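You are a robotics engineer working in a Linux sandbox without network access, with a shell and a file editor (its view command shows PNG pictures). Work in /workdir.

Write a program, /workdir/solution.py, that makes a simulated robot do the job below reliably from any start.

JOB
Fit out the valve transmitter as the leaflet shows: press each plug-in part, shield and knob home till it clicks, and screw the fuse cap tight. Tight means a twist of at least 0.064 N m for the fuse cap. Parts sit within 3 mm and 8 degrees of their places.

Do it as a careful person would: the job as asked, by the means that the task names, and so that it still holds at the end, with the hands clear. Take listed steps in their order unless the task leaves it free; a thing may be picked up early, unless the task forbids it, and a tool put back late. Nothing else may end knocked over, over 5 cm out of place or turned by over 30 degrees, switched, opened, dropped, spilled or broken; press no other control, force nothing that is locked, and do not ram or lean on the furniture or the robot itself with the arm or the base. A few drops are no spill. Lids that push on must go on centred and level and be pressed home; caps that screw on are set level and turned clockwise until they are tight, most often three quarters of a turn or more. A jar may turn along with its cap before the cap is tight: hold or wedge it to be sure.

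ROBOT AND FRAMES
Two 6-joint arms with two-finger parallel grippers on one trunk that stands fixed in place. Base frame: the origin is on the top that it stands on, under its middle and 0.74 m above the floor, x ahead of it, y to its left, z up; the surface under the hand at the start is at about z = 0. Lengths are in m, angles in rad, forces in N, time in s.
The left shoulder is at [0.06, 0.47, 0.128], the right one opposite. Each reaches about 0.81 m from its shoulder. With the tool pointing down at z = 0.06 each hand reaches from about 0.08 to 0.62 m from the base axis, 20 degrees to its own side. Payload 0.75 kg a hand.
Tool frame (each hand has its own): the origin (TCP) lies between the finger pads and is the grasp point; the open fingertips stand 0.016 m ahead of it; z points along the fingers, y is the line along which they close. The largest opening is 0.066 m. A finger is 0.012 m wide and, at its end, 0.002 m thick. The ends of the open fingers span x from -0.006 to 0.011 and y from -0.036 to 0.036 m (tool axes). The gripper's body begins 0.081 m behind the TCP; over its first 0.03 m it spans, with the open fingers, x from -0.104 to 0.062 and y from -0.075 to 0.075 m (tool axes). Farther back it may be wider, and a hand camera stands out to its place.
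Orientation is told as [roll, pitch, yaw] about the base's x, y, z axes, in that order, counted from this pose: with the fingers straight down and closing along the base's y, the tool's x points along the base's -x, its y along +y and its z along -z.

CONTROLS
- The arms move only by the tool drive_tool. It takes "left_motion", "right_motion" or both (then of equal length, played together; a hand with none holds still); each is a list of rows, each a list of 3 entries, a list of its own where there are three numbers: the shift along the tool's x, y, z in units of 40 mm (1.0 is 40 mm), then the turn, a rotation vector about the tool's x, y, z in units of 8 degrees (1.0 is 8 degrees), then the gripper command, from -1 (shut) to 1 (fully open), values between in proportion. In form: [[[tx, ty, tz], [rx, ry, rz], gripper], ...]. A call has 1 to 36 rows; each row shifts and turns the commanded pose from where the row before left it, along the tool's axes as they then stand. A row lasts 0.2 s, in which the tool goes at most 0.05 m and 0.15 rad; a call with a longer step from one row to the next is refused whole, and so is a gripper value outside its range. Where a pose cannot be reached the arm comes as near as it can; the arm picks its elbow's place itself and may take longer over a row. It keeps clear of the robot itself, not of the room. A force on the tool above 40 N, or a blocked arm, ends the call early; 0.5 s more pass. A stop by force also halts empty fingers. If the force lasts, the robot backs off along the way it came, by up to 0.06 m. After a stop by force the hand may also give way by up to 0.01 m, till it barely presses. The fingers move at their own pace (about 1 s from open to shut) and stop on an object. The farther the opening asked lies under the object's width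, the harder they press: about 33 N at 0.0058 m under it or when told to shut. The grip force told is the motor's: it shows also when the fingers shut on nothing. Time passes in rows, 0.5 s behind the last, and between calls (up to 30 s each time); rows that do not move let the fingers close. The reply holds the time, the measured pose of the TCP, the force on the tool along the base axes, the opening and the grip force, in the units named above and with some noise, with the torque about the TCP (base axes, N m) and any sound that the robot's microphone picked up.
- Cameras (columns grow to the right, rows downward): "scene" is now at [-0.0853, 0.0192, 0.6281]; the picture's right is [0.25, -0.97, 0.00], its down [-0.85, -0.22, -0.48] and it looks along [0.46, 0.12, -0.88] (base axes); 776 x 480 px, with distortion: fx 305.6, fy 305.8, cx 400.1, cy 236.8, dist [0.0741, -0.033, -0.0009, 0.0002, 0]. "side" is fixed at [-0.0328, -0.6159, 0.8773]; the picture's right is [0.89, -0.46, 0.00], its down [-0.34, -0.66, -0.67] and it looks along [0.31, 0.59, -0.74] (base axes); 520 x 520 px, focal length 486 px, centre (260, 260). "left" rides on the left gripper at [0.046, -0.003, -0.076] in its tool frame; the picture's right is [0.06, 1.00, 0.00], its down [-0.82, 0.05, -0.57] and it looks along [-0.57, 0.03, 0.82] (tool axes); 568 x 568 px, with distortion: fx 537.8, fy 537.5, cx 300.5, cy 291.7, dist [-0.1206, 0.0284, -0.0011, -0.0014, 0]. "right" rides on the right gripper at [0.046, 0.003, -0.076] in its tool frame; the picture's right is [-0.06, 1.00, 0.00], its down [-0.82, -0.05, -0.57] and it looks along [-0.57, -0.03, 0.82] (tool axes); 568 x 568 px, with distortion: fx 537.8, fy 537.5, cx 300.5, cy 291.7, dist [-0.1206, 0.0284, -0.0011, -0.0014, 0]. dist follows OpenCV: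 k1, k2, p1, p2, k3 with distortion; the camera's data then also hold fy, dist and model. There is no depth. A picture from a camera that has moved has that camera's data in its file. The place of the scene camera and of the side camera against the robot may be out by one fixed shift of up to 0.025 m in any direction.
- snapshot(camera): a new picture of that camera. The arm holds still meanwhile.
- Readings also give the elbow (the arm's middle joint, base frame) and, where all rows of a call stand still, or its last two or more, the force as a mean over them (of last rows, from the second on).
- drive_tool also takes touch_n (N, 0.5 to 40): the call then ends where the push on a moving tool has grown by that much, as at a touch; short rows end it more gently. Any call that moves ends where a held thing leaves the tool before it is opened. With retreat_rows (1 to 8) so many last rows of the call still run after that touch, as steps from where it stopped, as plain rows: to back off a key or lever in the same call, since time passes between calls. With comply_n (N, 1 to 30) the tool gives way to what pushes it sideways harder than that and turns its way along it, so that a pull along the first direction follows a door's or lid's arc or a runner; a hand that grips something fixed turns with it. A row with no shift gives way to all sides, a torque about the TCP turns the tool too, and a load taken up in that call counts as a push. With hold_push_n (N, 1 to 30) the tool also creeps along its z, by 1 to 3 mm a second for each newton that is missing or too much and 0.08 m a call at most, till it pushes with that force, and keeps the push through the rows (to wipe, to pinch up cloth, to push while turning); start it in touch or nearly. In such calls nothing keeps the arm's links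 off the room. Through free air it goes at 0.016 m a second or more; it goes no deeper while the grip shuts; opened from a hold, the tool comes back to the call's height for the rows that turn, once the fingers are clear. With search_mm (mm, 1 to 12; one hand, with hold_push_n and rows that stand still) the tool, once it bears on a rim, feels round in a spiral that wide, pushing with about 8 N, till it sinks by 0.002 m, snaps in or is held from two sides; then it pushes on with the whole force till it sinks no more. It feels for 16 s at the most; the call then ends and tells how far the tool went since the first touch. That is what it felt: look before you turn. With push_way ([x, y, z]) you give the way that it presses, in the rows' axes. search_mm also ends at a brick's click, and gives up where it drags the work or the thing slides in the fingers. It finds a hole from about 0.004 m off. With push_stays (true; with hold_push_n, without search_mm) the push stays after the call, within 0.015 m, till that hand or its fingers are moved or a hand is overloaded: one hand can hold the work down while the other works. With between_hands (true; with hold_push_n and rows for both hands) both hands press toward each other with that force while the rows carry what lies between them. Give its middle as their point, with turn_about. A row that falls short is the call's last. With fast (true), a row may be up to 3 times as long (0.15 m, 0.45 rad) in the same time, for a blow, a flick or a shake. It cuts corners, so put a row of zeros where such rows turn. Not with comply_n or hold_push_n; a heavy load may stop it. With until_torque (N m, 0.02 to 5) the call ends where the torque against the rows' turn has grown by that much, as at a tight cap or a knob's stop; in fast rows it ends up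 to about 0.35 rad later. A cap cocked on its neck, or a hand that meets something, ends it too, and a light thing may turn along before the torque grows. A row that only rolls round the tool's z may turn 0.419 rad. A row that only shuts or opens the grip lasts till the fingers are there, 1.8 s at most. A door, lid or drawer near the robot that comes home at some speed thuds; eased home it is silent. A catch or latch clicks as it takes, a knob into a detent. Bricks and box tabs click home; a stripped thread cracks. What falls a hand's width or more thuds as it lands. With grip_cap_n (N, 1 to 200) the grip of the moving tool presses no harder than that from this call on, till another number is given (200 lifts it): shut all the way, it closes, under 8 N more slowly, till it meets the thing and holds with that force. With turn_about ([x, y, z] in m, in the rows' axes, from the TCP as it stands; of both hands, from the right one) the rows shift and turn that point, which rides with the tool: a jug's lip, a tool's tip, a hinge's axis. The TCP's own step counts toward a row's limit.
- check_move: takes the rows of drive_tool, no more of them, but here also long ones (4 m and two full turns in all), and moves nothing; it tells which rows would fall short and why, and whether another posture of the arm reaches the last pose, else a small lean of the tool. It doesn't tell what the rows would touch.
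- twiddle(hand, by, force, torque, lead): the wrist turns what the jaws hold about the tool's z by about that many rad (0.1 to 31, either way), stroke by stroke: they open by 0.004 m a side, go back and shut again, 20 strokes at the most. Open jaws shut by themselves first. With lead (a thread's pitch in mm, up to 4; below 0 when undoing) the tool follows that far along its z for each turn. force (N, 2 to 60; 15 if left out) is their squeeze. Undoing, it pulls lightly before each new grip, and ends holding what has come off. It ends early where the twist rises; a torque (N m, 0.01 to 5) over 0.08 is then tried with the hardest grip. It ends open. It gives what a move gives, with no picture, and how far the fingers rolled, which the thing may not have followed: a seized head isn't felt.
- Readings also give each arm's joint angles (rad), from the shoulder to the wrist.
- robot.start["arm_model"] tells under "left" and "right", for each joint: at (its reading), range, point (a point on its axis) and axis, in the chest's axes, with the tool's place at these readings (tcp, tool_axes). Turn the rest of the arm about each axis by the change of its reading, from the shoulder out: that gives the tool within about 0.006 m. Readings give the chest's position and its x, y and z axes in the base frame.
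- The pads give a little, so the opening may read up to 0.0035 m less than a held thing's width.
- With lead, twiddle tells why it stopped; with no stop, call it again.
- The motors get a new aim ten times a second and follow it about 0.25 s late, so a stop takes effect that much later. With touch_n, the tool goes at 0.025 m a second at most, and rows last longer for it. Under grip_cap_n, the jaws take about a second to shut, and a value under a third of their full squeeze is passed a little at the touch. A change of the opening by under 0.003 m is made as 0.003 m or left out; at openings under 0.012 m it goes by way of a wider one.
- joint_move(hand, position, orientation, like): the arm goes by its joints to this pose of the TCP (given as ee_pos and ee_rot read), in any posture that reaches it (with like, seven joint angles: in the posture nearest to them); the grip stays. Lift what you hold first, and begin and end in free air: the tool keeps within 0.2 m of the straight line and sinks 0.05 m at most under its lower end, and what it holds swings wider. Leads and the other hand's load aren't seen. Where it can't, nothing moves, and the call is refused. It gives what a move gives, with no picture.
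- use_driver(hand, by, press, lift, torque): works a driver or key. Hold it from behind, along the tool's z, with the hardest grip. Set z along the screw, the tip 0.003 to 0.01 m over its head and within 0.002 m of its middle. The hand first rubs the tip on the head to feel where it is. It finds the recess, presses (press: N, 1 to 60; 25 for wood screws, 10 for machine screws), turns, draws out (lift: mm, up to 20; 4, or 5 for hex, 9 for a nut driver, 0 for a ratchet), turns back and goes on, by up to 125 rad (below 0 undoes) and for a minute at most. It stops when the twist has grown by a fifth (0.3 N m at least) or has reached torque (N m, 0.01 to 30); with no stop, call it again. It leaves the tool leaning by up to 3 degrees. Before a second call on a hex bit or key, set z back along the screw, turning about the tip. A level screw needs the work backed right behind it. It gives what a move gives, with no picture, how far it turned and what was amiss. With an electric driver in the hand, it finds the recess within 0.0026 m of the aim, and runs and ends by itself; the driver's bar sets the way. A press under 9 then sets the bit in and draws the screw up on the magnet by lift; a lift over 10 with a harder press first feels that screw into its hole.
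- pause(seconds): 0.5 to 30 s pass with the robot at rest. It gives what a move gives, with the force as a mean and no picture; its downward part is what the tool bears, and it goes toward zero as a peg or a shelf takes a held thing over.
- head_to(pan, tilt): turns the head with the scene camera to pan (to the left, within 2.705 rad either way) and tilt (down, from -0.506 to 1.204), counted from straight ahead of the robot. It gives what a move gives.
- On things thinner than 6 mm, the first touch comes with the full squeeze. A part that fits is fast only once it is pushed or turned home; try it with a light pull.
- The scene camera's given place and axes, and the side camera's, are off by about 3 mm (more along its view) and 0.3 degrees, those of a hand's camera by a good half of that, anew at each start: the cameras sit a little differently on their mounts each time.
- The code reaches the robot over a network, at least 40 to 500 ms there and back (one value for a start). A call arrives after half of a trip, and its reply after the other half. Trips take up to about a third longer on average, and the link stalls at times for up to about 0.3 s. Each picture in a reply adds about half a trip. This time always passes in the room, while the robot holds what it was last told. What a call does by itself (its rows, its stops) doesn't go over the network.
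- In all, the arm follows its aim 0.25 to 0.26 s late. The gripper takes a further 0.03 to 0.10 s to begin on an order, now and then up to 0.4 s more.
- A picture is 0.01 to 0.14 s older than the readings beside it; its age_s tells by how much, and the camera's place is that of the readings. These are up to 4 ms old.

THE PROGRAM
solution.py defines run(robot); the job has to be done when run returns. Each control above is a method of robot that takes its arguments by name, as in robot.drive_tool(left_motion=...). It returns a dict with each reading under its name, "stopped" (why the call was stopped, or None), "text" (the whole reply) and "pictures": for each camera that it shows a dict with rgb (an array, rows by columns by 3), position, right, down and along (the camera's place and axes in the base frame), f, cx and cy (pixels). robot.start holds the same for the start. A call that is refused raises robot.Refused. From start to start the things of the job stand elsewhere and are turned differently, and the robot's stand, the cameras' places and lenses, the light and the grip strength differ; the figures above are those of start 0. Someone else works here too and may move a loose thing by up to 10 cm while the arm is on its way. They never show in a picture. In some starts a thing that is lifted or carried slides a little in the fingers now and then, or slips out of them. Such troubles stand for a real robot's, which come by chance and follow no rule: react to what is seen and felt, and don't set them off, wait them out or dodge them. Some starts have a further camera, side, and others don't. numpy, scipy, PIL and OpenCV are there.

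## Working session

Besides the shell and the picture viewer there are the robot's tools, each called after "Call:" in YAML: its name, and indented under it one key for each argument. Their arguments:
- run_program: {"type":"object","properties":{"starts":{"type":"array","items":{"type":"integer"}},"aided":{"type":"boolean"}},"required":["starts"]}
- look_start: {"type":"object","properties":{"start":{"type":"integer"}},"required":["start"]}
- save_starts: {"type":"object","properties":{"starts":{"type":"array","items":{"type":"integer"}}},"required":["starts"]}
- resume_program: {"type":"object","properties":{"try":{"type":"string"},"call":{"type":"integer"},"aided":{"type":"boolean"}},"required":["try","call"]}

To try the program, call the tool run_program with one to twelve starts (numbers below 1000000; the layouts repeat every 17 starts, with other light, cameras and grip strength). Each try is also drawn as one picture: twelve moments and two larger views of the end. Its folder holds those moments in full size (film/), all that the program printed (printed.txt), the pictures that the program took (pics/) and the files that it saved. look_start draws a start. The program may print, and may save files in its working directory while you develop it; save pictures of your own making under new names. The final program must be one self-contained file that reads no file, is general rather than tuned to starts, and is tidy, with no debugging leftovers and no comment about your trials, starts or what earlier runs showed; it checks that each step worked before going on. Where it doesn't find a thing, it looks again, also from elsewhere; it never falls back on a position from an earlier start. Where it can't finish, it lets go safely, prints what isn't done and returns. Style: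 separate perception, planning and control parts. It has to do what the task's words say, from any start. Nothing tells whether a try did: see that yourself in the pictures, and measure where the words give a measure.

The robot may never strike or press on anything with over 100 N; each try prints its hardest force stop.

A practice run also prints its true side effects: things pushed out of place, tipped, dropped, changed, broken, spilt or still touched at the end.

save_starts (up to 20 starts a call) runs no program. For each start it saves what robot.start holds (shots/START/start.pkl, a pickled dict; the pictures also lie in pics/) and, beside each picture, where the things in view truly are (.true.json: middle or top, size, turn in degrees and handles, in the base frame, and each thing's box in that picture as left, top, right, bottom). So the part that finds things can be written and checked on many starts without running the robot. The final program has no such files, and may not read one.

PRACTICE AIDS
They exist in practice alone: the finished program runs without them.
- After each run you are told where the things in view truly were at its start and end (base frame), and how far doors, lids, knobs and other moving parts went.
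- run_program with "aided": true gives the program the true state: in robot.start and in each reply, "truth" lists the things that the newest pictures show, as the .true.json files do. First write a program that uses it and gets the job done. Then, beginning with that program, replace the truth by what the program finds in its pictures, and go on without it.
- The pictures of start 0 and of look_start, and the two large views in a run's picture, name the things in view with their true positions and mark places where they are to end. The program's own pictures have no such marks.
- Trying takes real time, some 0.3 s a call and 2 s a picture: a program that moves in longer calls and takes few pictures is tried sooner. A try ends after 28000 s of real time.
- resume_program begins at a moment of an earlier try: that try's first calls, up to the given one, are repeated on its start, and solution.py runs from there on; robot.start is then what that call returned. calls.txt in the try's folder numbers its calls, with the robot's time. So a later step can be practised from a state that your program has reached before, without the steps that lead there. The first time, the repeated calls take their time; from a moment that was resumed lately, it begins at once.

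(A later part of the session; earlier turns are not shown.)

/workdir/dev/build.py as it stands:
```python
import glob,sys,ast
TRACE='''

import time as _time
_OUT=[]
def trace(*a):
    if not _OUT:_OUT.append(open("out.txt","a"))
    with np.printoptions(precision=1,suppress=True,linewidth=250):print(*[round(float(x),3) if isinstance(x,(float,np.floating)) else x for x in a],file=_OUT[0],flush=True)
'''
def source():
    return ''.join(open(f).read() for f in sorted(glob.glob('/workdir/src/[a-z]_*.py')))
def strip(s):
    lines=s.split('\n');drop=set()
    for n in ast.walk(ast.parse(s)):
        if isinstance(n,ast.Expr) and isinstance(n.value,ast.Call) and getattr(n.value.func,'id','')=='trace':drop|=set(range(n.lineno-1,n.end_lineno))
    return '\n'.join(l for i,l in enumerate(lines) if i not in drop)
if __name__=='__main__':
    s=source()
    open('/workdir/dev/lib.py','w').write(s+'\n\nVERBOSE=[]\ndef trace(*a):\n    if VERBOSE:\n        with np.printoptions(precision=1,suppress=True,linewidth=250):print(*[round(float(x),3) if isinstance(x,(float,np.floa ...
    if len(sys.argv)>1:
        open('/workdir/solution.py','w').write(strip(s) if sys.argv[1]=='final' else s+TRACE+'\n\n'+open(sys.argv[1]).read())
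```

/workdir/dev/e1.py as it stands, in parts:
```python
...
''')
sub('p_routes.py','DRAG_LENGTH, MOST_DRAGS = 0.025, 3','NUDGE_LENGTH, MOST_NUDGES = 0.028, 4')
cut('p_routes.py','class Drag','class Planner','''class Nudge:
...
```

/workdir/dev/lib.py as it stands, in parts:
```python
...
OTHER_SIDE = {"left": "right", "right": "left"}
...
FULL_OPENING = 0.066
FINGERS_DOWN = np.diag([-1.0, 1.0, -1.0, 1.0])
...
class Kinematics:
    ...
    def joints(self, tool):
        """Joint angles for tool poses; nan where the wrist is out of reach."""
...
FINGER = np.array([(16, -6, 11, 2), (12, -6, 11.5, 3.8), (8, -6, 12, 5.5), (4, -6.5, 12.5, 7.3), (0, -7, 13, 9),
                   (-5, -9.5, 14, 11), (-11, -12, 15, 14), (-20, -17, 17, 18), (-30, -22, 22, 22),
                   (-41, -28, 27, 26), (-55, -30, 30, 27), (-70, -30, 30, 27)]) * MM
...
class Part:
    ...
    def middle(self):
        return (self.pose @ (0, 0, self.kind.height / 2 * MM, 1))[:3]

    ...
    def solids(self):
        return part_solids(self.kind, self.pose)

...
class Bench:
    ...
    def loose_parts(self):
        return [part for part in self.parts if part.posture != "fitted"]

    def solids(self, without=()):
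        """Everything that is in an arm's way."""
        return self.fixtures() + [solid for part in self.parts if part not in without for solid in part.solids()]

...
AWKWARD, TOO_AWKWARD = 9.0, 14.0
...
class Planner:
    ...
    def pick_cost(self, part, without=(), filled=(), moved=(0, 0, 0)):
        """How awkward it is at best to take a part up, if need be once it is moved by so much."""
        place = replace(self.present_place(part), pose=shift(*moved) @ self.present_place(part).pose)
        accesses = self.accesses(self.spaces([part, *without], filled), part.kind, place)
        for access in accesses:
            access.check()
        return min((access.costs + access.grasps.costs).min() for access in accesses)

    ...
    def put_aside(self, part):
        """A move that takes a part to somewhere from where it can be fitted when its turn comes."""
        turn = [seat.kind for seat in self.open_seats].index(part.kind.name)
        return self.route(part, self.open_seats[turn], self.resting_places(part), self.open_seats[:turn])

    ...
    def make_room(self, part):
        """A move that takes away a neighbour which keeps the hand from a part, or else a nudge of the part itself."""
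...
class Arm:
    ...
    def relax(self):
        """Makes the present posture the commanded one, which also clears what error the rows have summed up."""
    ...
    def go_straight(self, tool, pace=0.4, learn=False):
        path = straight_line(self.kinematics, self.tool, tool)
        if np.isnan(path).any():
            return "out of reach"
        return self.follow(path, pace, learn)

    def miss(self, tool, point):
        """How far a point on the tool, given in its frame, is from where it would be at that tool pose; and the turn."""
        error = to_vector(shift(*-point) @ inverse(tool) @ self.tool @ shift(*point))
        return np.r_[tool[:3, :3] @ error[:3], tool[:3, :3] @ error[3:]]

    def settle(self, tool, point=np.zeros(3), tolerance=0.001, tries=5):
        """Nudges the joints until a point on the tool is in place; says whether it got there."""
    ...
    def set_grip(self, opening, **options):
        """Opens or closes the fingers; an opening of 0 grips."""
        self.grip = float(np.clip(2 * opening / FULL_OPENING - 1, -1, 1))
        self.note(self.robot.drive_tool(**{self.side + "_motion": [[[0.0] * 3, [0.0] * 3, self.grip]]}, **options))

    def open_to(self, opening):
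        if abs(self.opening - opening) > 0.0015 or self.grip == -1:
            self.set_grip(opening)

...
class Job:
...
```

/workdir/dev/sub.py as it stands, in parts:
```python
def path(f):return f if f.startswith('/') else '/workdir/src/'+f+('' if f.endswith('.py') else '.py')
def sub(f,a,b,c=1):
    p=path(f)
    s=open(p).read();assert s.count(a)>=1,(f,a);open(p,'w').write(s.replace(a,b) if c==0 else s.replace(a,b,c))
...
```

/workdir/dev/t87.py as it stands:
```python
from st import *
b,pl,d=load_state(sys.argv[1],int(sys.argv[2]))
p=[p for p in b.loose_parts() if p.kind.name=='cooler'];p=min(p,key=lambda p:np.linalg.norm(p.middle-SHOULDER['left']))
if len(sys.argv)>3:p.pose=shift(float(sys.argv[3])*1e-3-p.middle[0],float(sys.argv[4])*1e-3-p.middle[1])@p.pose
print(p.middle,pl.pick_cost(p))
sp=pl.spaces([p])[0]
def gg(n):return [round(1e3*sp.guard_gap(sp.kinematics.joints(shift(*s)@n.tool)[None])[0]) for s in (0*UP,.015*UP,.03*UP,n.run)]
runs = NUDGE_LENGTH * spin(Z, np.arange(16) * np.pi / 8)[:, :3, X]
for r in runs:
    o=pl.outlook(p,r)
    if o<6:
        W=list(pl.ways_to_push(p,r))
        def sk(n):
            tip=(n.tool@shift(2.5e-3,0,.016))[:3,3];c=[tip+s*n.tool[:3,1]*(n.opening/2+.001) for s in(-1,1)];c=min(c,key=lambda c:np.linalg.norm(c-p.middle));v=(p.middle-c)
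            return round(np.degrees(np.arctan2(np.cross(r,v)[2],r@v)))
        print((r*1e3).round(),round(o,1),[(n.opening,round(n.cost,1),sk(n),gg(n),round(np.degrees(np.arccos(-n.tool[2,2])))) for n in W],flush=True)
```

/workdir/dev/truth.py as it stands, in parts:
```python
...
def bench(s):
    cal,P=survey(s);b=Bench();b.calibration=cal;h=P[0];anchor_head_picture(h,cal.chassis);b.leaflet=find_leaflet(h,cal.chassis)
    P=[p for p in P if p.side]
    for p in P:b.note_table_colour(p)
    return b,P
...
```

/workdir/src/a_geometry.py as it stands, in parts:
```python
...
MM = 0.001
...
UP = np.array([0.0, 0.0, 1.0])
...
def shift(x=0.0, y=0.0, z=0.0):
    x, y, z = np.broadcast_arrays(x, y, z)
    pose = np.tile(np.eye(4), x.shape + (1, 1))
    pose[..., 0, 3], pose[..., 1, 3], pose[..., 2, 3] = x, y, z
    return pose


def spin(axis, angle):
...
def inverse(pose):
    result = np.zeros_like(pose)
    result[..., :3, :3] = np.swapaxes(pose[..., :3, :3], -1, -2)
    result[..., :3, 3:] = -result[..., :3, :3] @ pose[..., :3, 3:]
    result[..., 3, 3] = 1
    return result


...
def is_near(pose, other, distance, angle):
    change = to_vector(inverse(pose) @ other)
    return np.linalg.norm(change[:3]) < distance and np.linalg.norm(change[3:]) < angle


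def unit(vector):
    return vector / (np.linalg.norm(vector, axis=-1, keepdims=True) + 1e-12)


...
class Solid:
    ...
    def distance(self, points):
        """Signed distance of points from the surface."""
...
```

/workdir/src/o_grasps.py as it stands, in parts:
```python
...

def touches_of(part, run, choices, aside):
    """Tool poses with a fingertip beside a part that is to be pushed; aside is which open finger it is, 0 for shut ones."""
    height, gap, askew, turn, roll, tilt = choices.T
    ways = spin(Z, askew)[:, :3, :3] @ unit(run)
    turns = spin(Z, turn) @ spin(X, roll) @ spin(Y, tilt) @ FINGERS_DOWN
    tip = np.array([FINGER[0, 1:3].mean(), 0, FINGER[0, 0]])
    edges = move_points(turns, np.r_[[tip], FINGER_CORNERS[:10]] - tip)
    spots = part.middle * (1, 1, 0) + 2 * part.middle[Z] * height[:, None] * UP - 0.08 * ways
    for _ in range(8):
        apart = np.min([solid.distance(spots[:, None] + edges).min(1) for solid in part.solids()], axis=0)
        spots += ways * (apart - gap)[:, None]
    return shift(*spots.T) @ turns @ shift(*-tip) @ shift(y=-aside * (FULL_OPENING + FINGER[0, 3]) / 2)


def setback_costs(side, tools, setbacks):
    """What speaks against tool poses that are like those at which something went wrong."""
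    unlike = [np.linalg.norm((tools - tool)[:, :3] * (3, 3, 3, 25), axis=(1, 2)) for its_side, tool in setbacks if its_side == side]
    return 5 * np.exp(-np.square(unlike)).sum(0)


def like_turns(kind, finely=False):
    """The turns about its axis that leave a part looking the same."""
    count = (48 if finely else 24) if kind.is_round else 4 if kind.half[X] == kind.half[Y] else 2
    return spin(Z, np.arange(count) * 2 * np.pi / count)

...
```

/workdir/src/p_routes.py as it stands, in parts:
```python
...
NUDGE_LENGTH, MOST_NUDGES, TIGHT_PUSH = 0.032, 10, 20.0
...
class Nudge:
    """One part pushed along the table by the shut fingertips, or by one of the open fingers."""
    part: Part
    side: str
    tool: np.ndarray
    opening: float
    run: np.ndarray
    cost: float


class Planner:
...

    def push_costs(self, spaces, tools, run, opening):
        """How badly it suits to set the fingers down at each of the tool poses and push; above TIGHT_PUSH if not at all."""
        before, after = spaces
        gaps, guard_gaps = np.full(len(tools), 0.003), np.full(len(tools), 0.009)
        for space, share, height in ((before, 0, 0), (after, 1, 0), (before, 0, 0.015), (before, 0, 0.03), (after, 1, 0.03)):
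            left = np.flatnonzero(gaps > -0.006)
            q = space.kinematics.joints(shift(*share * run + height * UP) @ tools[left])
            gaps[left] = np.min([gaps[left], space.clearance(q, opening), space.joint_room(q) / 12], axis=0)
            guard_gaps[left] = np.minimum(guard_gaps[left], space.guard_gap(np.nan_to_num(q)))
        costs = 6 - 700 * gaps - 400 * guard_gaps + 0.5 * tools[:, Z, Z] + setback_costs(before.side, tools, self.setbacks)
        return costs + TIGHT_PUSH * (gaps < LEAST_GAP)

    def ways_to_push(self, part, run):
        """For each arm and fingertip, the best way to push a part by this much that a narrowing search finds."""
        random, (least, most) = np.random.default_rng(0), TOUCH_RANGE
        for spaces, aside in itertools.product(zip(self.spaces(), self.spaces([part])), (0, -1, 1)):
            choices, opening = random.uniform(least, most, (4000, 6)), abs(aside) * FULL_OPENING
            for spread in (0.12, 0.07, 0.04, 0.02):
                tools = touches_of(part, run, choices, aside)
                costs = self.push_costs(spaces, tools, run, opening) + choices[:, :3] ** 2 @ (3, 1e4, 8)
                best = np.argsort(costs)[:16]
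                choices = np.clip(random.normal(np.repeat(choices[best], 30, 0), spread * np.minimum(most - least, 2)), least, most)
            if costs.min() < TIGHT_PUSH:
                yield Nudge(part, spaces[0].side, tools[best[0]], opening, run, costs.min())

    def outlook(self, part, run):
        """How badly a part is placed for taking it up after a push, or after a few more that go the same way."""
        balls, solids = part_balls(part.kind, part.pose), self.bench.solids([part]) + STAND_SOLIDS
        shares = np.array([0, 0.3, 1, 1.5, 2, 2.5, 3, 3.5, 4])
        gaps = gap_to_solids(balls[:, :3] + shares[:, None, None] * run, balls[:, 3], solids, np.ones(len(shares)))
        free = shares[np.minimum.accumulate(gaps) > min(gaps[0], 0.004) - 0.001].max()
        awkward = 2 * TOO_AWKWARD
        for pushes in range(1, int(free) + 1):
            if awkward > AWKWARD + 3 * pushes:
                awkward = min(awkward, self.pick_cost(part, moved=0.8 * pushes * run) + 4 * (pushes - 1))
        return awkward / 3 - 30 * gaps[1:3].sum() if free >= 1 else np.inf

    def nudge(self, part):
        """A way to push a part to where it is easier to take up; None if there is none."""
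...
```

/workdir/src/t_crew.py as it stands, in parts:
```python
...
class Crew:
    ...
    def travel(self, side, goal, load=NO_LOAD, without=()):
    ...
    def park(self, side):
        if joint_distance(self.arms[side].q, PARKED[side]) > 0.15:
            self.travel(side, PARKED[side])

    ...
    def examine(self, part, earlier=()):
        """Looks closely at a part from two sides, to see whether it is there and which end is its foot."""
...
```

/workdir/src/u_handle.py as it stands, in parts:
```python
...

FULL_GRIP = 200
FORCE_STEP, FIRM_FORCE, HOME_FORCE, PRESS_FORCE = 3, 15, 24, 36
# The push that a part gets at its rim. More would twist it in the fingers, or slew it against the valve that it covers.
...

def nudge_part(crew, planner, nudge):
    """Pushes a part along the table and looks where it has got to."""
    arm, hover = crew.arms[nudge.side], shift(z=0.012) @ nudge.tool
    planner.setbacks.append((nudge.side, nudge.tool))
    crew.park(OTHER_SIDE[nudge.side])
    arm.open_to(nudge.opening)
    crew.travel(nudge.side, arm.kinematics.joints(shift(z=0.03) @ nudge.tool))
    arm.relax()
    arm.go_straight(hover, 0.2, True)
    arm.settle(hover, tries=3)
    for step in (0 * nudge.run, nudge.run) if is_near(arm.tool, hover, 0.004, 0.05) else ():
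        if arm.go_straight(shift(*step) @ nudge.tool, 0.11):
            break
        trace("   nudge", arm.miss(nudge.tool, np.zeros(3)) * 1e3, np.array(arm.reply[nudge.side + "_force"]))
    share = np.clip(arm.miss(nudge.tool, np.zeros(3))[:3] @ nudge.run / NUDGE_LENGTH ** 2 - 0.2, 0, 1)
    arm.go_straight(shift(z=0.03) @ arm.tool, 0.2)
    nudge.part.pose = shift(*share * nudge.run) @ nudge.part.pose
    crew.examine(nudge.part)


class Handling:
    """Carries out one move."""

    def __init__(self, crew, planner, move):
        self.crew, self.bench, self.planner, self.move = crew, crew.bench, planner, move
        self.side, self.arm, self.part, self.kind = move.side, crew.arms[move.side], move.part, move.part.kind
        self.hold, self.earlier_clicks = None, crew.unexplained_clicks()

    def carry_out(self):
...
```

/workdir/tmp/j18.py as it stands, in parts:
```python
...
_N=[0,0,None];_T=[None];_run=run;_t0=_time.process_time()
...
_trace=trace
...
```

```bash
cd /workdir && export OMP_NUM_THREADS=1 OPENBLAS_NUM_THREADS=1; cat > tmp/e.py <<'E'
import sys;sys.path.insert(0,'dev')
from sub import *
s=open('src/o_grasps.py').read()
a=s.index('def touches_of');b=s.index('def setback_costs')
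s=s[:a]+'''def touches_of(part, run, choices, aside):
    """Tool poses with a fingertip beside a part that is to be pushed; aside is which open finger it is, 0 for shut ones."""
    height, gap, askew, turn, roll, tilt = choices.T
    ways = spin(Z, askew)[:, :3, :3] @ unit(run)
    spots = part.middle * (1, 1, 0) + 2 * part.middle[Z] * height[:, None] * UP - 0.08 * ways
    for _ in range(8):
        spots += ways * (np.min([solid.distance(spots) for solid in part.solids()], axis=0) - gap)[:, None]
    tip = shift(FINGER[0, 1:3].mean(), aside * (FULL_OPENING + FINGER[0, 3]) / 2, FINGER[0, 0])
    return shift(*spots.T) @ spin(Z, turn) @ spin(X, roll) @ spin(Y, tilt) @ FINGERS_DOWN @ inverse(tip)


def pinches_of(part, choices):
    """Tool poses with the fingertips astride a standing part, more askew if need be than will do for lifting it."""
    height, _, askew, turn, _, tilt = choices.T
    spots, pad = shift(*part.middle[:2], 2 * part.middle[Z] * height), shift(FINGER[0, 1:3].mean(), 0, FINGER[0, 0] - 0.005)
    return spots @ spin(Z, turn) @ spin(X, 1.2 * askew) @ spin(Y, tilt) @ FINGERS_DOWN @ inverse(pad)


def lifted(tools, height, is_pinch):
    """Tool poses on the way up from a push, which is straight up, or from a pinch, which is back along the fingers."""
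    return tools @ shift(z=height / tools[..., Z, Z]) if is_pinch else shift(z=height) @ tools


'''+s[b:]
open('src/o_grasps.py','w').write(s)
sub('p_routes.py','''    """One part pushed along the table by the shut fingertips, or by one of the open fingers."""
    part: Part
    side: str
    tool: np.ndarray
    opening: float
''','''    """One part slid along the table: pushed by the shut fingertips or by one of the open fingers, or pinched and drawn."""
    part: Part
    side: str
    tool: np.ndarray
    opening: float
    is_pinch: bool
''')
sub('p_routes.py','''tools, run, opening):''','''tools, run, opening, is_pinch):''')
sub('p_routes.py','''shift(*share * run + height * UP) @ tools[left])''','''shift(*share * run) @ lifted(tools[left], height, is_pinch))''')
s=open('src/p_routes.py').read()
a=s.index('        for spaces, aside in itertools');b=s.index('    def outlook')
s=s[:a]+'''        manners = [(aside, abs(aside) * FULL_OPENING, False) for aside in (0, -1, 1)]
        manners += [(0, 2 * max(part.kind.half) * MM + 0.018, True)] * (part.posture == "standing")
        for spaces, (aside, opening, is_pinch) in itertools.product(zip(self.spaces(), self.spaces([part])), manners):
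            choices = random.uniform(least, most, (4000, 6))
            for spread in (0.12, 0.07, 0.04, 0.02):
                tools = pinches_of(part, choices) if is_pinch else touches_of(part, run, choices, aside)
                costs = self.push_costs(spaces, tools, run, opening, is_pinch) + choices[:, :3] ** 2 @ (3, 1e4, 8)
                best = np.argsort(costs)[:16]
                choices = np.clip(random.normal(np.repeat(choices[best], 30, 0), spread * np.minimum(most - least, 2)), least, most)
            if costs.min() < TIGHT_PUSH:
                yield Nudge(part, spaces[0].side, tools[best[0]], opening, is_pinch, run, costs.min())

'''+s[b:]
open('src/p_routes.py','w').write(s)
s=open('src/u_handle.py').read()
a=s.index('def nudge_part');b=s.index('class Handling')
s=s[:a]+'''def nudge_part(crew, planner, nudge):
    """Slides a part along the table and looks where it has got to."""
    arm, hover = crew.arms[nudge.side], lifted(nudge.tool, 0.012, nudge.is_pinch)
    planner.setbacks.append((nudge.side, nudge.tool))
    crew.park(OTHER_SIDE[nudge.side])
    arm.open_to(nudge.opening)
    crew.travel(nudge.side, arm.kinematics.joints(lifted(nudge.tool, 0.03, nudge.is_pinch)))
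    arm.relax()
    arm.go_straight(hover, 0.2, True)
    arm.settle(hover, tries=3)
    if is_near(arm.tool, hover, 0.004, 0.05):
        arm.go_straight(nudge.tool, 0.11)
    trace("   nudge", arm.miss(nudge.tool, np.zeros(3)) * 1e3, np.array(arm.reply[nudge.side + "_force"]))
    if is_near(arm.tool, nudge.tool, 0.005, 0.05):
        if nudge.is_pinch:
            arm.set_grip(0, grip_cap_n=LIGHT_GRIP)
        arm.go_straight(shift(*nudge.run) @ nudge.tool, 0.11)
        trace("   nudge", arm.miss(nudge.tool, np.zeros(3)) * 1e3, np.array(arm.reply[nudge.side + "_force"]), arm.opening * 1e3)
        share = arm.miss(nudge.tool, np.zeros(3))[:3] @ nudge.run / NUDGE_LENGTH ** 2 - 0.2 * (not nudge.is_pinch)
        nudge.part.pose = shift(*np.clip(share, 0, 1) * nudge.run) @ nudge.part.pose
        arm.open_to(nudge.opening)
    arm.go_straight(lifted(arm.tool, 0.03, nudge.is_pinch), 0.2)
    crew.examine(nudge.part)


'''+s[b:]
s=s.replace("FULL_GRIP = 200\n","LIGHT_GRIP, FULL_GRIP = 8, 200\n")
open('src/u_handle.py','w').write(s)
E
python tmp/e.py && python dev/build.py && cd dev && sed -i 's/(shift(\*s)@n.tool)\[None\])\[0\]) for s in (0\*UP,.015\*UP,.03\*UP,n.run)/(lifted(n.tool,s,n.is_pinch))[None])[0]) for s in (0,.015,.03)/' t87.py && (time python t87.py 047_start141 4) 2>&1 | sed 's/np.float64//g'; grep -n "def examine" -A42 ../src/t_crew.py; grep -n "def look_closely" -A26 ../src/t_crew.py; grep -n "^def shift" -A8 ../src/a_geometry.py
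```

```text
[0.017 0.346 0.009] inf
[32.  0.  0.] 2.9 [(0.044, (6.3), -144, [4, 8, 12], 38)]
[-23. -23.   0.] 2.4 [(0.0, (4.4), -17, [9, 6, 5], 54), (0.066, (5.4), -17, [14, 7, 2], 62)]
[-12. -30.   0.] 1.2 []
[ -0. -32.   0.] 0.7 []
[ 12. -30.   0.] 0.2 [(0.044, (5.6), -74, [6, 9, 17], 45)]
[ 23. -23.   0.] 0.2 [(0.044, (6.3), -99, [4, 8, 12], 38)]
[ 30. -12.   0.] 0.5 [(0.044, (6.3), -121, [4, 8, 12], 38)]

real	0m30.080s
user	0m27.262s
sys	0m2.040s
150:    def examine(self, part, earlier=()):
151-        """Looks closely at a part from two sides, to see whether it is there and which end is its foot."""
152-        screens, pictures = self.bench.screens_round(part), list(earlier)
153-        ways = unit((part.middle - self.bench.chassis[:3, 3]) * (1, 1, 0)) if part.is_upright else part.pose[:3, Z]
154-        for height, way in ((-0.002, -1), ((part.kind.height + 2) * MM, 1)):
155-            end = part.middle if part.is_upright else (part.pose @ (0, 0, height, 1))[:3]
156-            direction = unit(way * ways + (0.8 if part.kind.name == "shield" else 2) * UP)
157-            pictures += self.look_closely(end, direction, screens)
158-        seen, lead = relocate(part, pictures, screens), 1
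159-        if seen.score < SURE_SCORE:
160-            rival = (find_toppled if part.posture == "racked" else find_near)(part, pictures, self.bench)
161-            seen = rival if rival.score > seen.score + 0.15 else seen
162-        if seen.posture != "racked" and (seen.posture != "standing" or part.kind.lies or part.certainty == 0):
163-            seen, lead = right_way_round(seen, pictures, screens)
164-        trace("PIC", "examine", pictures, [(part.kind.outline, seen.pose), (part.kind.marks, seen.pose)])
165-        trace("   examine", part.kind.name, seen.score, len(pictures))
166-        if seen.score < LEAST_SCORE:
167-            self.bench.write_off(part)
168-        else:
169-            part.pose, part.posture, part.score, part.certainty = seen.pose, seen.posture, 1.0, min(2 * abs(lead), 1)
170-
171-    def is_seated(self, part):
172-        """Looks whether a part stands where it should on the chassis."""
173-        screens = self.bench.screens_round(part)
174-        for bearing in (np.pi, 2.0, -2.0):
175-            pictures = self.look_closely(part.top, unit(spin(Z, bearing)[:3, X] + UP), screens)
176-            prior = pose_prior(part.kind, part.pose, part.pose, (0.001, 0.001, 0.002, 0.03, 0.03, 0.03))
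177-            pose, seen = fit_views(pictures, part.kind.outline, part.pose, prior, (3, 2, 1.4, 1), screens)
178-            score = likeness(part.kind, pictures, seen, screens)
179-            trace("PIC", "seated", pictures, [(part.kind.outline, pose)])
180-            trace("   seated", part.kind.name, score, to_vector(inverse(part.pose) @ pose) * 1e3)
181-            if score > LEAST_SCORE and is_near(part.pose, pose, 0.0028, 0.12):
182-                return True
183-        return False
184-
185-    def unexplained_clicks(self):
186-        """How many more latches have been heard to take than there are parts known to be latched."""
187-        latched = sum(part.posture == "fitted" and part.seat.clicks for part in self.bench.parts)
188-        return sum(arm.clicks for arm in self.arms.values()) - latched
189-
190-    def search(self, around=None, earlier=()):
191-        """Looks for the parts that are lacking near a point; without one, takes stock of the whole table afresh."""
192-        bench = self.bench
143:    def look_closely(self, point, direction, screens):
144-        """A close picture of a point from about a direction, in a list; empty if none can be had."""
145-        spaces = [self.space(side, (), UNKNOWN_HEIGHT, PARKED[OTHER_SIDE[side]]) for side in SIDES]
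146-        postures = {side: arm.q for side, arm in self.arms.items()}
147-        view = close_view(spaces, self.bench.calibration.mounts, point, direction, screens, postures)
148-        return self.tour(view[0], [view[1]]) if view else []
149-
150-    def examine(self, part, earlier=()):
151-        """Looks closely at a part from two sides, to see whether it is there and which end is its foot."""
152-        screens, pictures = self.bench.screens_round(part), list(earlier)
153-        ways = unit((part.middle - self.bench.chassis[:3, 3]) * (1, 1, 0)) if part.is_upright else part.pose[:3, Z]
154-        for height, way in ((-0.002, -1), ((part.kind.height + 2) * MM, 1)):
155-            end = part.middle if part.is_upright else (part.pose @ (0, 0, height, 1))[:3]
156-            direction = unit(way * ways + (0.8 if part.kind.name == "shield" else 2) * UP)
157-            pictures += self.look_closely(end, direction, screens)
158-        seen, lead = relocate(part, pictures, screens), 1
159-        if seen.score < SURE_SCORE:
160-            rival = (find_toppled if part.posture == "racked" else find_near)(part, pictures, self.bench)
161-            seen = rival if rival.score > seen.score + 0.15 else seen
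162-        if seen.posture != "racked" and (seen.posture != "standing" or part.kind.lies or part.certainty == 0):
163-            seen, lead = right_way_round(seen, pictures, screens)
164-        trace("PIC", "examine", pictures, [(part.kind.outline, seen.pose), (part.kind.marks, seen.pose)])
165-        trace("   examine", part.kind.name, seen.score, len(pictures))
166-        if seen.score < LEAST_SCORE:
167-            self.bench.write_off(part)
168-        else:
169-            part.pose, part.posture, part.score, part.certainty = seen.pose, seen.posture, 1.0, min(2 * abs(lead), 1)
29:def shift(x=0.0, y=0.0, z=0.0):
30-    x, y, z = np.broadcast_arrays(x, y, z)
31-    pose = np.tile(np.eye(4), x.shape + (1, 1))
32-    pose[..., 0, 3], pose[..., 1, 3], pose[..., 2, 3] = x, y, z
33-    return pose
34-
35-
36-def spin(axis, angle):
37-    angle = np.asarray(angle, float)
```

```bash
cd /workdir && sed -i 's/spin(X, 1.2 \* askew)/spin(X, 1.6 * askew)/' src/o_grasps.py && cat > dev/x18.py <<'E'
def _next(pl):
    if getattr(pl,'done',0):raise _Done()
    p=min((p for p in pl.bench.loose_parts() if p.kind.name=='cooler'),key=lambda p:p.middle[0]);_N[1]='cooler';c=pl.pick_cost(p);_trace('AT',p.kind.name,p.middle*1e3,c)
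    if p.middle[0]>0.12:raise _Done()
    return pl.make_room(p) if c>TOO_AWKWARD else pl.put_aside(p)
class _Done(Exception):pass
Planner.next_move=_next
_fo=Job.fit_one;Job.fit_one=lambda j,n:_fo(j,'cooler')
_fa=Job.fit_all
def _all(j):
    try:_fa(j)
    except _Done:print('MOVED OUT')
Job.fit_all=_all
E
cat dev/job.py dev/x18.py > tmp/j18.py; python dev/build.py tmp/j18.py
```

```text
(no output)
```

Call:
run_program:
  starts: [141,39,22,56,5]
  aided: true

```text
start 141: the program ran to its end; ended at 641 s after 186 calls; force stops 0; side effects: none; picture: runs/051_start141/film.png
truly, at the start (base frame, m): anode cooler middle [0.131, 0.15, 0.009], turned -34.0 degrees; anode cooler middle [0.02, 0.346, 0.009], turned -140.0 degrees; cartridge fuse middle [0.432, -0.273, 0.019], turned -145.0 degrees; output valve middle [0.14, 0.211, 0.019], turned 82.0 degrees; output valve middle [0.235, 0.477, 0.018], turned -127.0 degrees; tank coil middle [0.564, 0.348, 0.015], turned 7.0 degrees; antenna relay middle [0.435, 0.085, 0.014], turned -169.0 degrees; small valve middle [0.41, -0.321, 0.01], turned 101.0 degrees; valve shield middle [0.381, -0.21, 0.016], turned -71.0 degrees; small valve middle [0.327, -0.353, 0.01], turned -175.0 degrees; valve shield middle [0.27, -0.343, 0.016], turned -101.0 degrees; small valve middle [0.279, -0.442, 0.01], turned -85.0 degrees; valve shield middle [0.392, -0.414, 0.016], turned -6.0 degrees; red crystal middle [0.136, -0.349, 0.005], turned -173.0 degrees; yellow crystal middle [0.151, -0.214, 0.005], turned -137.0 degrees; blue crystal middle [0.343, -0.272, 0.005], turned -104.0 degrees
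truly, at the end (base frame, m): anode cooler middle [0.131, 0.15, 0.009], turned -34.0 degrees; anode cooler middle [0.387, 0.519, 0.013], turned 30.0 degrees; cartridge fuse middle [0.432, -0.273, 0.019], turned -145.0 degrees; output valve middle [0.14, 0.211, 0.019], turned 82.0 degrees; output valve middle [0.235, 0.477, 0.018], turned -127.0 degrees; tank coil middle [0.564, 0.348, 0.015], turned 7.0 degrees; antenna relay middle [0.435, 0.085, 0.014], turned -169.0 degrees; small valve middle [0.41, -0.321, 0.01], turned 101.0 degrees; valve shield middle [0.381, -0.21, 0.016], turned -71.0 degrees; small valve middle [0.327, -0.353, 0.01], turned -175.0 degrees; valve shield middle [0.27, -0.343, 0.016], turned -101.0 degrees; small valve middle [0.279, -0.442, 0.01], turned -85.0 degrees; valve shield middle [0.392, -0.414, 0.016], turned -6.0 degrees; red crystal middle [0.136, -0.349, 0.005], turned -173.0 degrees; yellow crystal middle [0.151, -0.214, 0.005], turned -137.0 degrees; blue crystal middle [0.343, -0.272, 0.005], turned -104.0 degrees
Trying again: the left arm does not get through.
MOVED OUT

start 39: the program ran to its end; ended at 475 s after 153 calls; force stops 0; side effects: none; picture: runs/051_start39/film.png
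truly, at the start (base frame, m): anode cooler middle [0.131, 0.15, 0.009], turned -34.0 degrees; anode cooler middle [0.02, 0.346, 0.009], turned -140.0 degrees; cartridge fuse middle [0.432, -0.273, 0.019], turned -145.0 degrees; output valve middle [0.14, 0.211, 0.019], turned 82.0 degrees; output valve middle [0.235, 0.477, 0.018], turned -127.0 degrees; tank coil middle [0.564, 0.348, 0.015], turned 7.0 degrees; antenna relay middle [0.435, 0.085, 0.014], turned -169.0 degrees; small valve middle [0.41, -0.321, 0.01], turned 101.0 degrees; valve shield middle [0.381, -0.21, 0.016], turned -71.0 degrees; small valve middle [0.327, -0.353, 0.01], turned -175.0 degrees; valve shield middle [0.27, -0.343, 0.016], turned -101.0 degrees; small valve middle [0.279, -0.442, 0.01], turned -85.0 degrees; valve shield middle [0.392, -0.414, 0.016], turned -6.0 degrees; red crystal middle [0.136, -0.349, 0.005], turned -173.0 degrees; yellow crystal middle [0.151, -0.214, 0.005], turned -137.0 degrees; blue crystal middle [0.343, -0.272, 0.005], turned -104.0 degrees
truly, at the end (base frame, m): anode cooler middle [0.131, 0.15, 0.009], turned -34.0 degrees; anode cooler middle [-0.049, 0.343, 0.009], turned -165.0 degrees; cartridge fuse middle [0.432, -0.273, 0.019], turned -145.0 degrees; output valve middle [0.14, 0.211, 0.019], turned 82.0 degrees; output valve middle [0.235, 0.477, 0.018], turned -127.0 degrees; tank coil middle [0.564, 0.348, 0.015], turned 7.0 degrees; antenna relay middle [0.435, 0.085, 0.014], turned -169.0 degrees; small valve middle [0.41, -0.321, 0.01], turned 101.0 degrees; valve shield middle [0.381, -0.21, 0.016], turned -71.0 degrees; small valve middle [0.327, -0.353, 0.01], turned -175.0 degrees; valve shield middle [0.27, -0.343, 0.016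], turned -101.0 degrees; small valve middle [0.279, -0.442, 0.01], turned -85.0 degrees; valve shield middle [0.392, -0.414, 0.016], turned -6.0 degrees; red crystal middle [0.136, -0.349, 0.005], turned -173.0 degrees; yellow crystal middle [0.151, -0.214, 0.005], turned -137.0 degrees; blue crystal middle [0.343, -0.272, 0.005], turned -104.0 degrees
MOVED OUT

start 22: the program ran to its end; ended at 463 s after 142 calls; force stops 0; side effects: none; picture: runs/051_start22/film.png
truly, at the start (base frame, m): anode cooler middle [0.131, 0.15, 0.009], turned -34.0 degrees; anode cooler middle [0.02, 0.346, 0.009], turned -140.0 degrees; cartridge fuse middle [0.432, -0.273, 0.019], turned -145.0 degrees; output valve middle [0.14, 0.211, 0.019], turned 82.0 degrees; output valve middle [0.235, 0.477, 0.018], turned -127.0 degrees; tank coil middle [0.564, 0.348, 0.015], turned 7.0 degrees; antenna relay middle [0.435, 0.085, 0.014], turned -169.0 degrees; small valve middle [0.41, -0.321, 0.01], turned 101.0 degrees; valve shield middle [0.381, -0.21, 0.016], turned -71.0 degrees; small valve middle [0.327, -0.353, 0.01], turned -175.0 degrees; valve shield middle [0.27, -0.343, 0.016], turned -101.0 degrees; small valve middle [0.279, -0.442, 0.01], turned -85.0 degrees; valve shield middle [0.392, -0.414, 0.016], turned -6.0 degrees; red crystal middle [0.136, -0.349, 0.005], turned -173.0 degrees; yellow crystal middle [0.151, -0.214, 0.005], turned -137.0 degrees; blue crystal middle [0.343, -0.272, 0.005], turned -104.0 degrees
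truly, at the end (base frame, m): anode cooler middle [0.131, 0.15, 0.009], turned -34.0 degrees; anode cooler middle [-0.034, 0.348, 0.009], turned -155.0 degrees; cartridge fuse middle [0.432, -0.273, 0.019], turned -145.0 degrees; output valve middle [0.14, 0.211, 0.019], turned 82.0 degrees; output valve middle [0.235, 0.477, 0.018], turned -127.0 degrees; tank coil middle [0.564, 0.348, 0.015], turned 7.0 degrees; antenna relay middle [0.435, 0.085, 0.014], turned -169.0 degrees; small valve middle [0.41, -0.321, 0.01], turned 101.0 degrees; valve shield middle [0.381, -0.21, 0.016], turned -71.0 degrees; small valve middle [0.327, -0.353, 0.01], turned -175.0 degrees; valve shield middle [0.27, -0.343, 0.016], turned -101.0 degrees; small valve middle [0.279, -0.442, 0.01], turned -85.0 degrees; valve shield middle [0.392, -0.414, 0.016], turned -6.0 degrees; red crystal middle [0.136, -0.349, 0.005], turned -173.0 degrees; yellow crystal middle [0.151, -0.214, 0.005], turned -137.0 degrees; blue crystal middle [0.343, -0.272, 0.005], turned -104.0 degrees
Trying again: the left arm does not get through.
MOVED OUT

start 56: the program ran to its end; ended at 499 s after 152 calls; force stops 0; side effects: none; picture: runs/051_start56/film.png
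truly, at the start (base frame, m): anode cooler middle [0.131, 0.15, 0.009], turned -34.0 degrees; anode cooler middle [0.02, 0.346, 0.009], turned -140.0 degrees; cartridge fuse middle [0.432, -0.273, 0.019], turned -145.0 degrees; output valve middle [0.14, 0.211, 0.019], turned 82.0 degrees; output valve middle [0.235, 0.477, 0.018], turned -127.0 degrees; tank coil middle [0.564, 0.348, 0.015], turned 7.0 degrees; antenna relay middle [0.435, 0.085, 0.014], turned -169.0 degrees; small valve middle [0.41, -0.321, 0.01], turned 101.0 degrees; valve shield middle [0.381, -0.21, 0.016], turned -71.0 degrees; small valve middle [0.327, -0.353, 0.01], turned -175.0 degrees; valve shield middle [0.27, -0.343, 0.016], turned -101.0 degrees; small valve middle [0.279, -0.442, 0.01], turned -85.0 degrees; valve shield middle [0.392, -0.414, 0.016], turned -6.0 degrees; red crystal middle [0.136, -0.349, 0.005], turned -173.0 degrees; yellow crystal middle [0.151, -0.214, 0.005], turned -137.0 degrees; blue crystal middle [0.343, -0.272, 0.005], turned -104.0 degrees
truly, at the end (base frame, m): anode cooler middle [0.131, 0.15, 0.009], turned -34.0 degrees; anode cooler middle [-0.029, 0.346, 0.009], turned -149.0 degrees; cartridge fuse middle [0.432, -0.273, 0.019], turned -145.0 degrees; output valve middle [0.14, 0.211, 0.019], turned 82.0 degrees; output valve middle [0.235, 0.477, 0.018], turned -127.0 degrees; tank coil middle [0.564, 0.348, 0.015], turned 7.0 degrees; antenna relay middle [0.435, 0.085, 0.014], turned -169.0 degrees; small valve middle [0.41, -0.321, 0.01], turned 101.0 degrees; valve shield middle [0.381, -0.21, 0.016], turned -71.0 degrees; small valve middle [0.327, -0.353, 0.01], turned -175.0 degrees; valve shield middle [0.27, -0.343, 0.016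], turned -101.0 degrees; small valve middle [0.279, -0.442, 0.01], turned -85.0 degrees; valve shield middle [0.392, -0.414, 0.016], turned -6.0 degrees; red crystal middle [0.136, -0.349, 0.005], turned -173.0 degrees; yellow crystal middle [0.151, -0.214, 0.005], turned -137.0 degrees; blue crystal middle [0.343, -0.272, 0.005], turned -104.0 degrees
MOVED OUT

start 5: the program ran to its end; ended at 516 s after 148 calls; force stops 0; side effects: none; picture: runs/051_start5/film.png
truly, at the start (base frame, m): anode cooler middle [0.131, 0.15, 0.009], turned -34.0 degrees; anode cooler middle [0.02, 0.346, 0.009], turned -140.0 degrees; cartridge fuse middle [0.432, -0.273, 0.019], turned -145.0 degrees; output valve middle [0.14, 0.211, 0.019], turned 82.0 degrees; output valve middle [0.235, 0.477, 0.018], turned -127.0 degrees; tank coil middle [0.564, 0.348, 0.015], turned 7.0 degrees; antenna relay middle [0.435, 0.085, 0.014], turned -169.0 degrees; small valve middle [0.41, -0.321, 0.01], turned 101.0 degrees; valve shield middle [0.381, -0.21, 0.016], turned -71.0 degrees; small valve middle [0.327, -0.353, 0.01], turned -175.0 degrees; valve shield middle [0.27, -0.343, 0.016], turned -101.0 degrees; small valve middle [0.279, -0.442, 0.01], turned -85.0 degrees; valve shield middle [0.392, -0.414, 0.016], turned -6.0 degrees; red crystal middle [0.136, -0.349, 0.005], turned -173.0 degrees; yellow crystal middle [0.151, -0.214, 0.005], turned -137.0 degrees; blue crystal middle [0.343, -0.272, 0.005], turned -104.0 degrees
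truly, at the end (base frame, m): anode cooler middle [0.131, 0.15, 0.009], turned -34.0 degrees; anode cooler middle [-0.056, 0.349, 0.009], turned -161.0 degrees; cartridge fuse middle [0.432, -0.273, 0.019], turned -145.0 degrees; output valve middle [0.14, 0.211, 0.019], turned 82.0 degrees; output valve middle [0.235, 0.477, 0.018], turned -127.0 degrees; tank coil middle [0.564, 0.348, 0.015], turned 7.0 degrees; antenna relay middle [0.435, 0.085, 0.014], turned -169.0 degrees; small valve middle [0.41, -0.321, 0.01], turned 101.0 degrees; valve shield middle [0.381, -0.21, 0.016], turned -71.0 degrees; small valve middle [0.327, -0.353, 0.01], turned -175.0 degrees; valve shield middle [0.27, -0.343, 0.016], turned -101.0 degrees; small valve middle [0.279, -0.442, 0.01], turned -85.0 degrees; valve shield middle [0.392, -0.414, 0.016], turned -6.0 degrees; red crystal middle [0.136, -0.349, 0.005], turned -173.0 degrees; yellow crystal middle [0.151, -0.214, 0.005], turned -137.0 degrees; blue crystal middle [0.343, -0.272, 0.005], turned -104.0 degrees
MOVED OUT
```

```bash
cd /workdir && for s in 141 39 22 56 5; do echo "== $s"; sed 's/  */ /g' runs/051_start$s/out.txt | cut -c1-150 | grep -a -v "way round\|track\|in hand\|slide\|TRUE" | sed -n '/^AT cooler/,$p' | grep -a "^AT\|DRAG\|^ \[\|nudge\|TROUBLE\|MOVE\|examine\|out of reach\|search" | uniq | head -30; done
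```

```text
== 141
AT cooler [ 17.1 346. 9.1] inf
DRAG cooler left [-22.6 -22.6 0. ] [[-15.2 -82. -55.2 4.4]
 [-78. -24.4 57.7 34.8]
 [-60.8 51.8 -60.2 2.2]]
 STOPPED out of reach
travel left 3 out of reach [ 15.8 -22. -7.6 -4.5 10.2 84.8]
 STOPPED out of reach
travel left 2 out of reach [ 10.4 -22.4 -6.5 -3.8 10.3 72.9]
 STOPPED out of reach
travel left 2 out of reach [ 6.7 -23. -4.7 -3.6 7.6 67.6]
TROUBLE the left arm does not get through
AT cooler [ 17.1 346. 9.1] inf
DRAG cooler left [-22.6 -22.6 0. ] [[ 10.3 -66. -74.4 2. ]
 [-64.3 -61.5 45.7 32.8]
 [-75.9 43.2 -48.7 3.2]]
 STOPPED out of reach
travel left 3 out of reach [-1.6 -1.2 -2.6 -8.9 -2.4 10.2]
 nudge [-0.4 0.7 1. 3. 0.5 -0.8] [ 0.4 -1.8 -2.9]
 nudge [-23.7 -22.9 0.9 0.2 -8.8 -3.8] [ 0.1 -0.5 -1.4] 66.0
 examine cooler 0.99 2
AT cooler [ -6.8 335.7 8.9] inf
DRAG cooler left [-22.6 -22.6 0. ] [[ 10.4 75.5 -64.7 1.9]
 [ 89.8 20.8 38.7 33.8]
 [ 42.7 -62.2 -65.6 1.5]]
 nudge [-0.8 2.5 -1.2 5.9 1.8 3.8] [-2. 0. -1.1]
 nudge [-22.2 -21.7 -2. 7.7 -1.3 5.5] [ 1.3 -3. -2.8] 0.0
 examine cooler 0.0 0
search [-0. 0.3 0. ] 2 {} [('output valve', 'lying', 1.03), ('output valve', 'lying', 0.98), ('coil', 'lying', 1.07), ('shield', 'lying', 1.21), ('shi
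AT cooler [-28.8 322.5 9. ] inf
DRAG cooler left [ -0. -32. 0.] [[ 52.6 -32. -78.8 -2.8]
== 39
AT cooler [ 18. 345.4 9.3] inf
DRAG cooler left [-22.6 -22.6 0. ] [[-15.2 -81.9 -55.4 4.5]
 [-80.3 -22.5 55.3 34.8]
 [-57.7 52.9 -62.3 2.2]]
 STOPPED out of reach
travel left 2 out of reach [ 33.6 -12.7 -7.7 -2.8 -4. 4.7]
 STOPPED out of reach
travel left 2 out of reach [ 25.8 -11.9 -5. -1.2 -3.2 -0.2]
 STOPPED out of reach
 nudge [-0.3 0.4 -0.1 4. 0.9 0.7] [ 0.6 -2.1 -0.5]
 nudge [-23.3 -22. 0.2 5.3 1.6 -2.1] [-0.3 -1.7 -1.3] 0.0
 examine cooler 0.878 2
AT cooler [ -0.2 343.2 9.1] inf
DRAG cooler left [-29.6 -12.2 0. ] [[ 13.9 75.2 -64.5 2.8]
 [ 92.1 14.1 36.3 33.9]
 [ 36.3 -64.4 -67.3 1.7]]
 nudge [-0.5 0.2 0.6 1.2 6.2 -3.8] [ 1. -1.9 -0.3]
 nudge [-29.8 -11.4 0.6 0.3 3.3 -5.5] [ 0.9 -1.6 -0.3] 0.0
 examine cooler 0.0 0
search [-0. 0.3 0. ] 2 {} [('output valve', 'lying', 1.04), ('output valve', 'lying', 0.98), ('coil', 'lying', 1.11), ('shield', 'lying', 1.22), ('shi
AT cooler [-25. 341.8 9. ] inf
DRAG cooler left [-32. 0. 0.] [[ -5.6 58.6 -80.9 -1.2]
 [ 81.8 49.2 29.9 31.4]
 [ 57.3 -64.4 -50.6 3.8]]
 nudge [0.1 0.8 0.2 3.2 2.2 0.6] [ 1. -0.7 -1.4]
 nudge [-31.7 0.2 0.2 3.9 -1.1 0.4] [ 0.7 -2.6 -2.3] 66.0
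 examine cooler 0.0 0
search [-0.1 0.3 0. ] 2 {'cooler': 1} [('output valve', 'lying', 1.04), ('output valve', 'lying', 0.98), ('coil', 'lying', 1.11), ('shield', 'lying', 
AT cooler [129.3 149. 9.3] 4.311
== 22
AT cooler [ 17.4 345.3 9.3] inf
DRAG cooler left [-22.6 -22.6 0. ] [[-10.4 -79.8 -59.4 4.5]
 [-76.9 -31.5 55.7 34.7]
 [-63.1 51.4 -58.1 2. ]]
 STOPPED out of reach
travel left 3 out of reach [ 30.6 -19.8 -7.1 -5.7 10.2 108.2]
 STOPPED out of reach
travel left 2 out of reach [ 19.8 -16.9 -6. -3. 10.4 77. ]
TROUBLE the left arm does not get through
AT cooler [ 17.4 345.3 9.3] inf
DRAG cooler left [-32. 0. 0.] [[ -1. 74.2 -67. 2. ]
 [ 90. 29.9 31.9 32.5]
 [ 43.7 -59.9 -67.1 3.7]]
 nudge [ 0.3 0.1 0.6 -2.8 4.2 -0.5] [ 0. -0.1 0.6]
 nudge [-31.7 -1. -0.1 0.4 4.4 -0.7] [ 2.2 -4.8 -2. ] 66.0
 examine cooler 0.931 2
AT cooler [-10.9 343.9 9.1] inf
DRAG cooler left [-32. 0. 0.] [[ -7.7 -59.2 -80.2 0.2]
 [-76.1 -48.5 43. 32. ]
 [-64.4 64.4 -41.3 4.1]]
 nudge [0.1 0.4 0.5 4.7 0.7 0. ] [0.2 0.2 0.1]
 nudge [-31.9 -0.4 -0.2 4. 0.2 6.5] [ 0.9 0.2 -0.8] 66.0
 examine cooler 0.0 0
search [-0. 0.3 0. ] 2 {'cooler': 1} [('output valve', 'lying', 1.14), ('output valve', 'lying', 1.0), ('coil', 'lying', 1.1), ('shield', 'lying', 1.2
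AT cooler [129.3 148.9 9.4] 4.323
== 56
AT cooler [ 17.8 346. 9.1] inf
DRAG cooler left [-22.6 -22.6 0. ] [[-14.9 -79.7 -58.5 4.4]
 [-81.1 -24. 53.3 34.9]
 [-56.6 55.4 -61.1 2. ]]
 STOPPED out of reach
travel left 2 out of reach [ 21.2 -2.6 -12.6 7.6 0.8 46.4]
 STOPPED out of reach
travel left 2 out of reach [ 17.2 -1.6 -12.3 7. 1.4 42.2]
 STOPPED out of reach
 nudge [-0.9 0.9 0.4 5.3 3.5 0.8] [ 1.5 -1.4 0.1]
 nudge [-23.5 -20.6 0.3 3.7 0.4 1.5] [ 0.7 2.2 -0.4] 0.0
 examine cooler 0.883 2
AT cooler [ -2.1 342.6 8.8] inf
DRAG cooler left [-32. 0. 0.] [[ -3.4 -60.8 -79.4 0.7]
 [-74. -51.9 42.9 31.9]
 [-67.2 60.2 -43.2 3.9]]
 nudge [ 0.3 -0.1 0.6 2.3 1.4 -1.1] [ 0.8 -0.9 0.7]
 nudge [-31.9 -1.3 -0.6 1.4 -3.3 -0.8] [ 1.3 -3.9 -2. ] 65.9
 examine cooler 0.0 0
search [-0. 0.3 0. ] 2 {'cooler': 1} [('output valve', 'lying', 1.07), ('output valve', 'lying', 0.92), ('coil', 'lying', 1.13), ('shield', 'lying', 1
AT cooler [129.5 149.6 9.3] 4.359
== 5
AT cooler [ 17.5 345.4 9.2] inf
DRAG cooler left [-22.6 -22.6 0. ] [[-14.1 -78.9 -59.8 4.5]
 [-75.8 -30.2 57.8 34.8]
 [-63.6 53.5 -55.6 2. ]]
 STOPPED out of reach
travel left 2 out of reach [-3.5 -6.9 -9.9 -9.9 -5.6 -2.6]
 STOPPED out of reach
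 nudge [-0.8 0.6 1.1 5.2 2. 4.6] [ 0.1 -0.6 0.6]
 nudge [-23. -20.5 0.8 7.7 3.9 1.1] [ 0.8 0.4 -0.7] 0.0
 examine cooler 0.983 2
AT cooler [ -1.6 341.8 8.9] inf
DRAG cooler left [-32. 0. 0.] [[ -7.5 -60.4 -79.3 0.7]
 [-75.4 -48.7 44.2 31.9]
 [-65.3 63.1 -41.9 3.9]]
 nudge [-0.2 -0.3 0.9 -3.6 -3.3 0.3] [-0.9 0.8 1.1]
 nudge [-31.9 1.1 0.2 0.5 0.6 -1. ] [-0.2 1.8 -0.7] 66.0
 examine cooler 0.0 0
search [-0. 0.3 0. ] 2 {} [('output valve', 'lying', 1.04), ('output valve', 'lying', 1.05), ('coil', 'lying', 1.15), ('shield', 'lying', 1.23), ('shi
AT cooler [-31.1 345.7 9.1] inf
DRAG cooler left [-32. 0. 0.] [[ -9.2 53.5 -84. -1.6]
 [ 79.6 54.7 26.1 31.5]
 [ 59.9 -64.4 -47.6 4.1]]
 nudge [-1. 0. 0.8 5.4 3.6 5.2] [ 1.6 0.4 -1.3]
 nudge [-32.4 0.1 0. 3.3 -1.1 2.5] [ 0.6 -0.8 -1.5] 66.0
 examine cooler 0.0 0
search [-0.1 0.3 0. ] 2 {'cooler': 1} [('output valve', 'lying', 1.04), ('output valve', 'lying', 1.05), ('coil', 'lying', 1.15), ('shield', 'lying', 
AT cooler [129.5 149.1 9.2] 4.355
```

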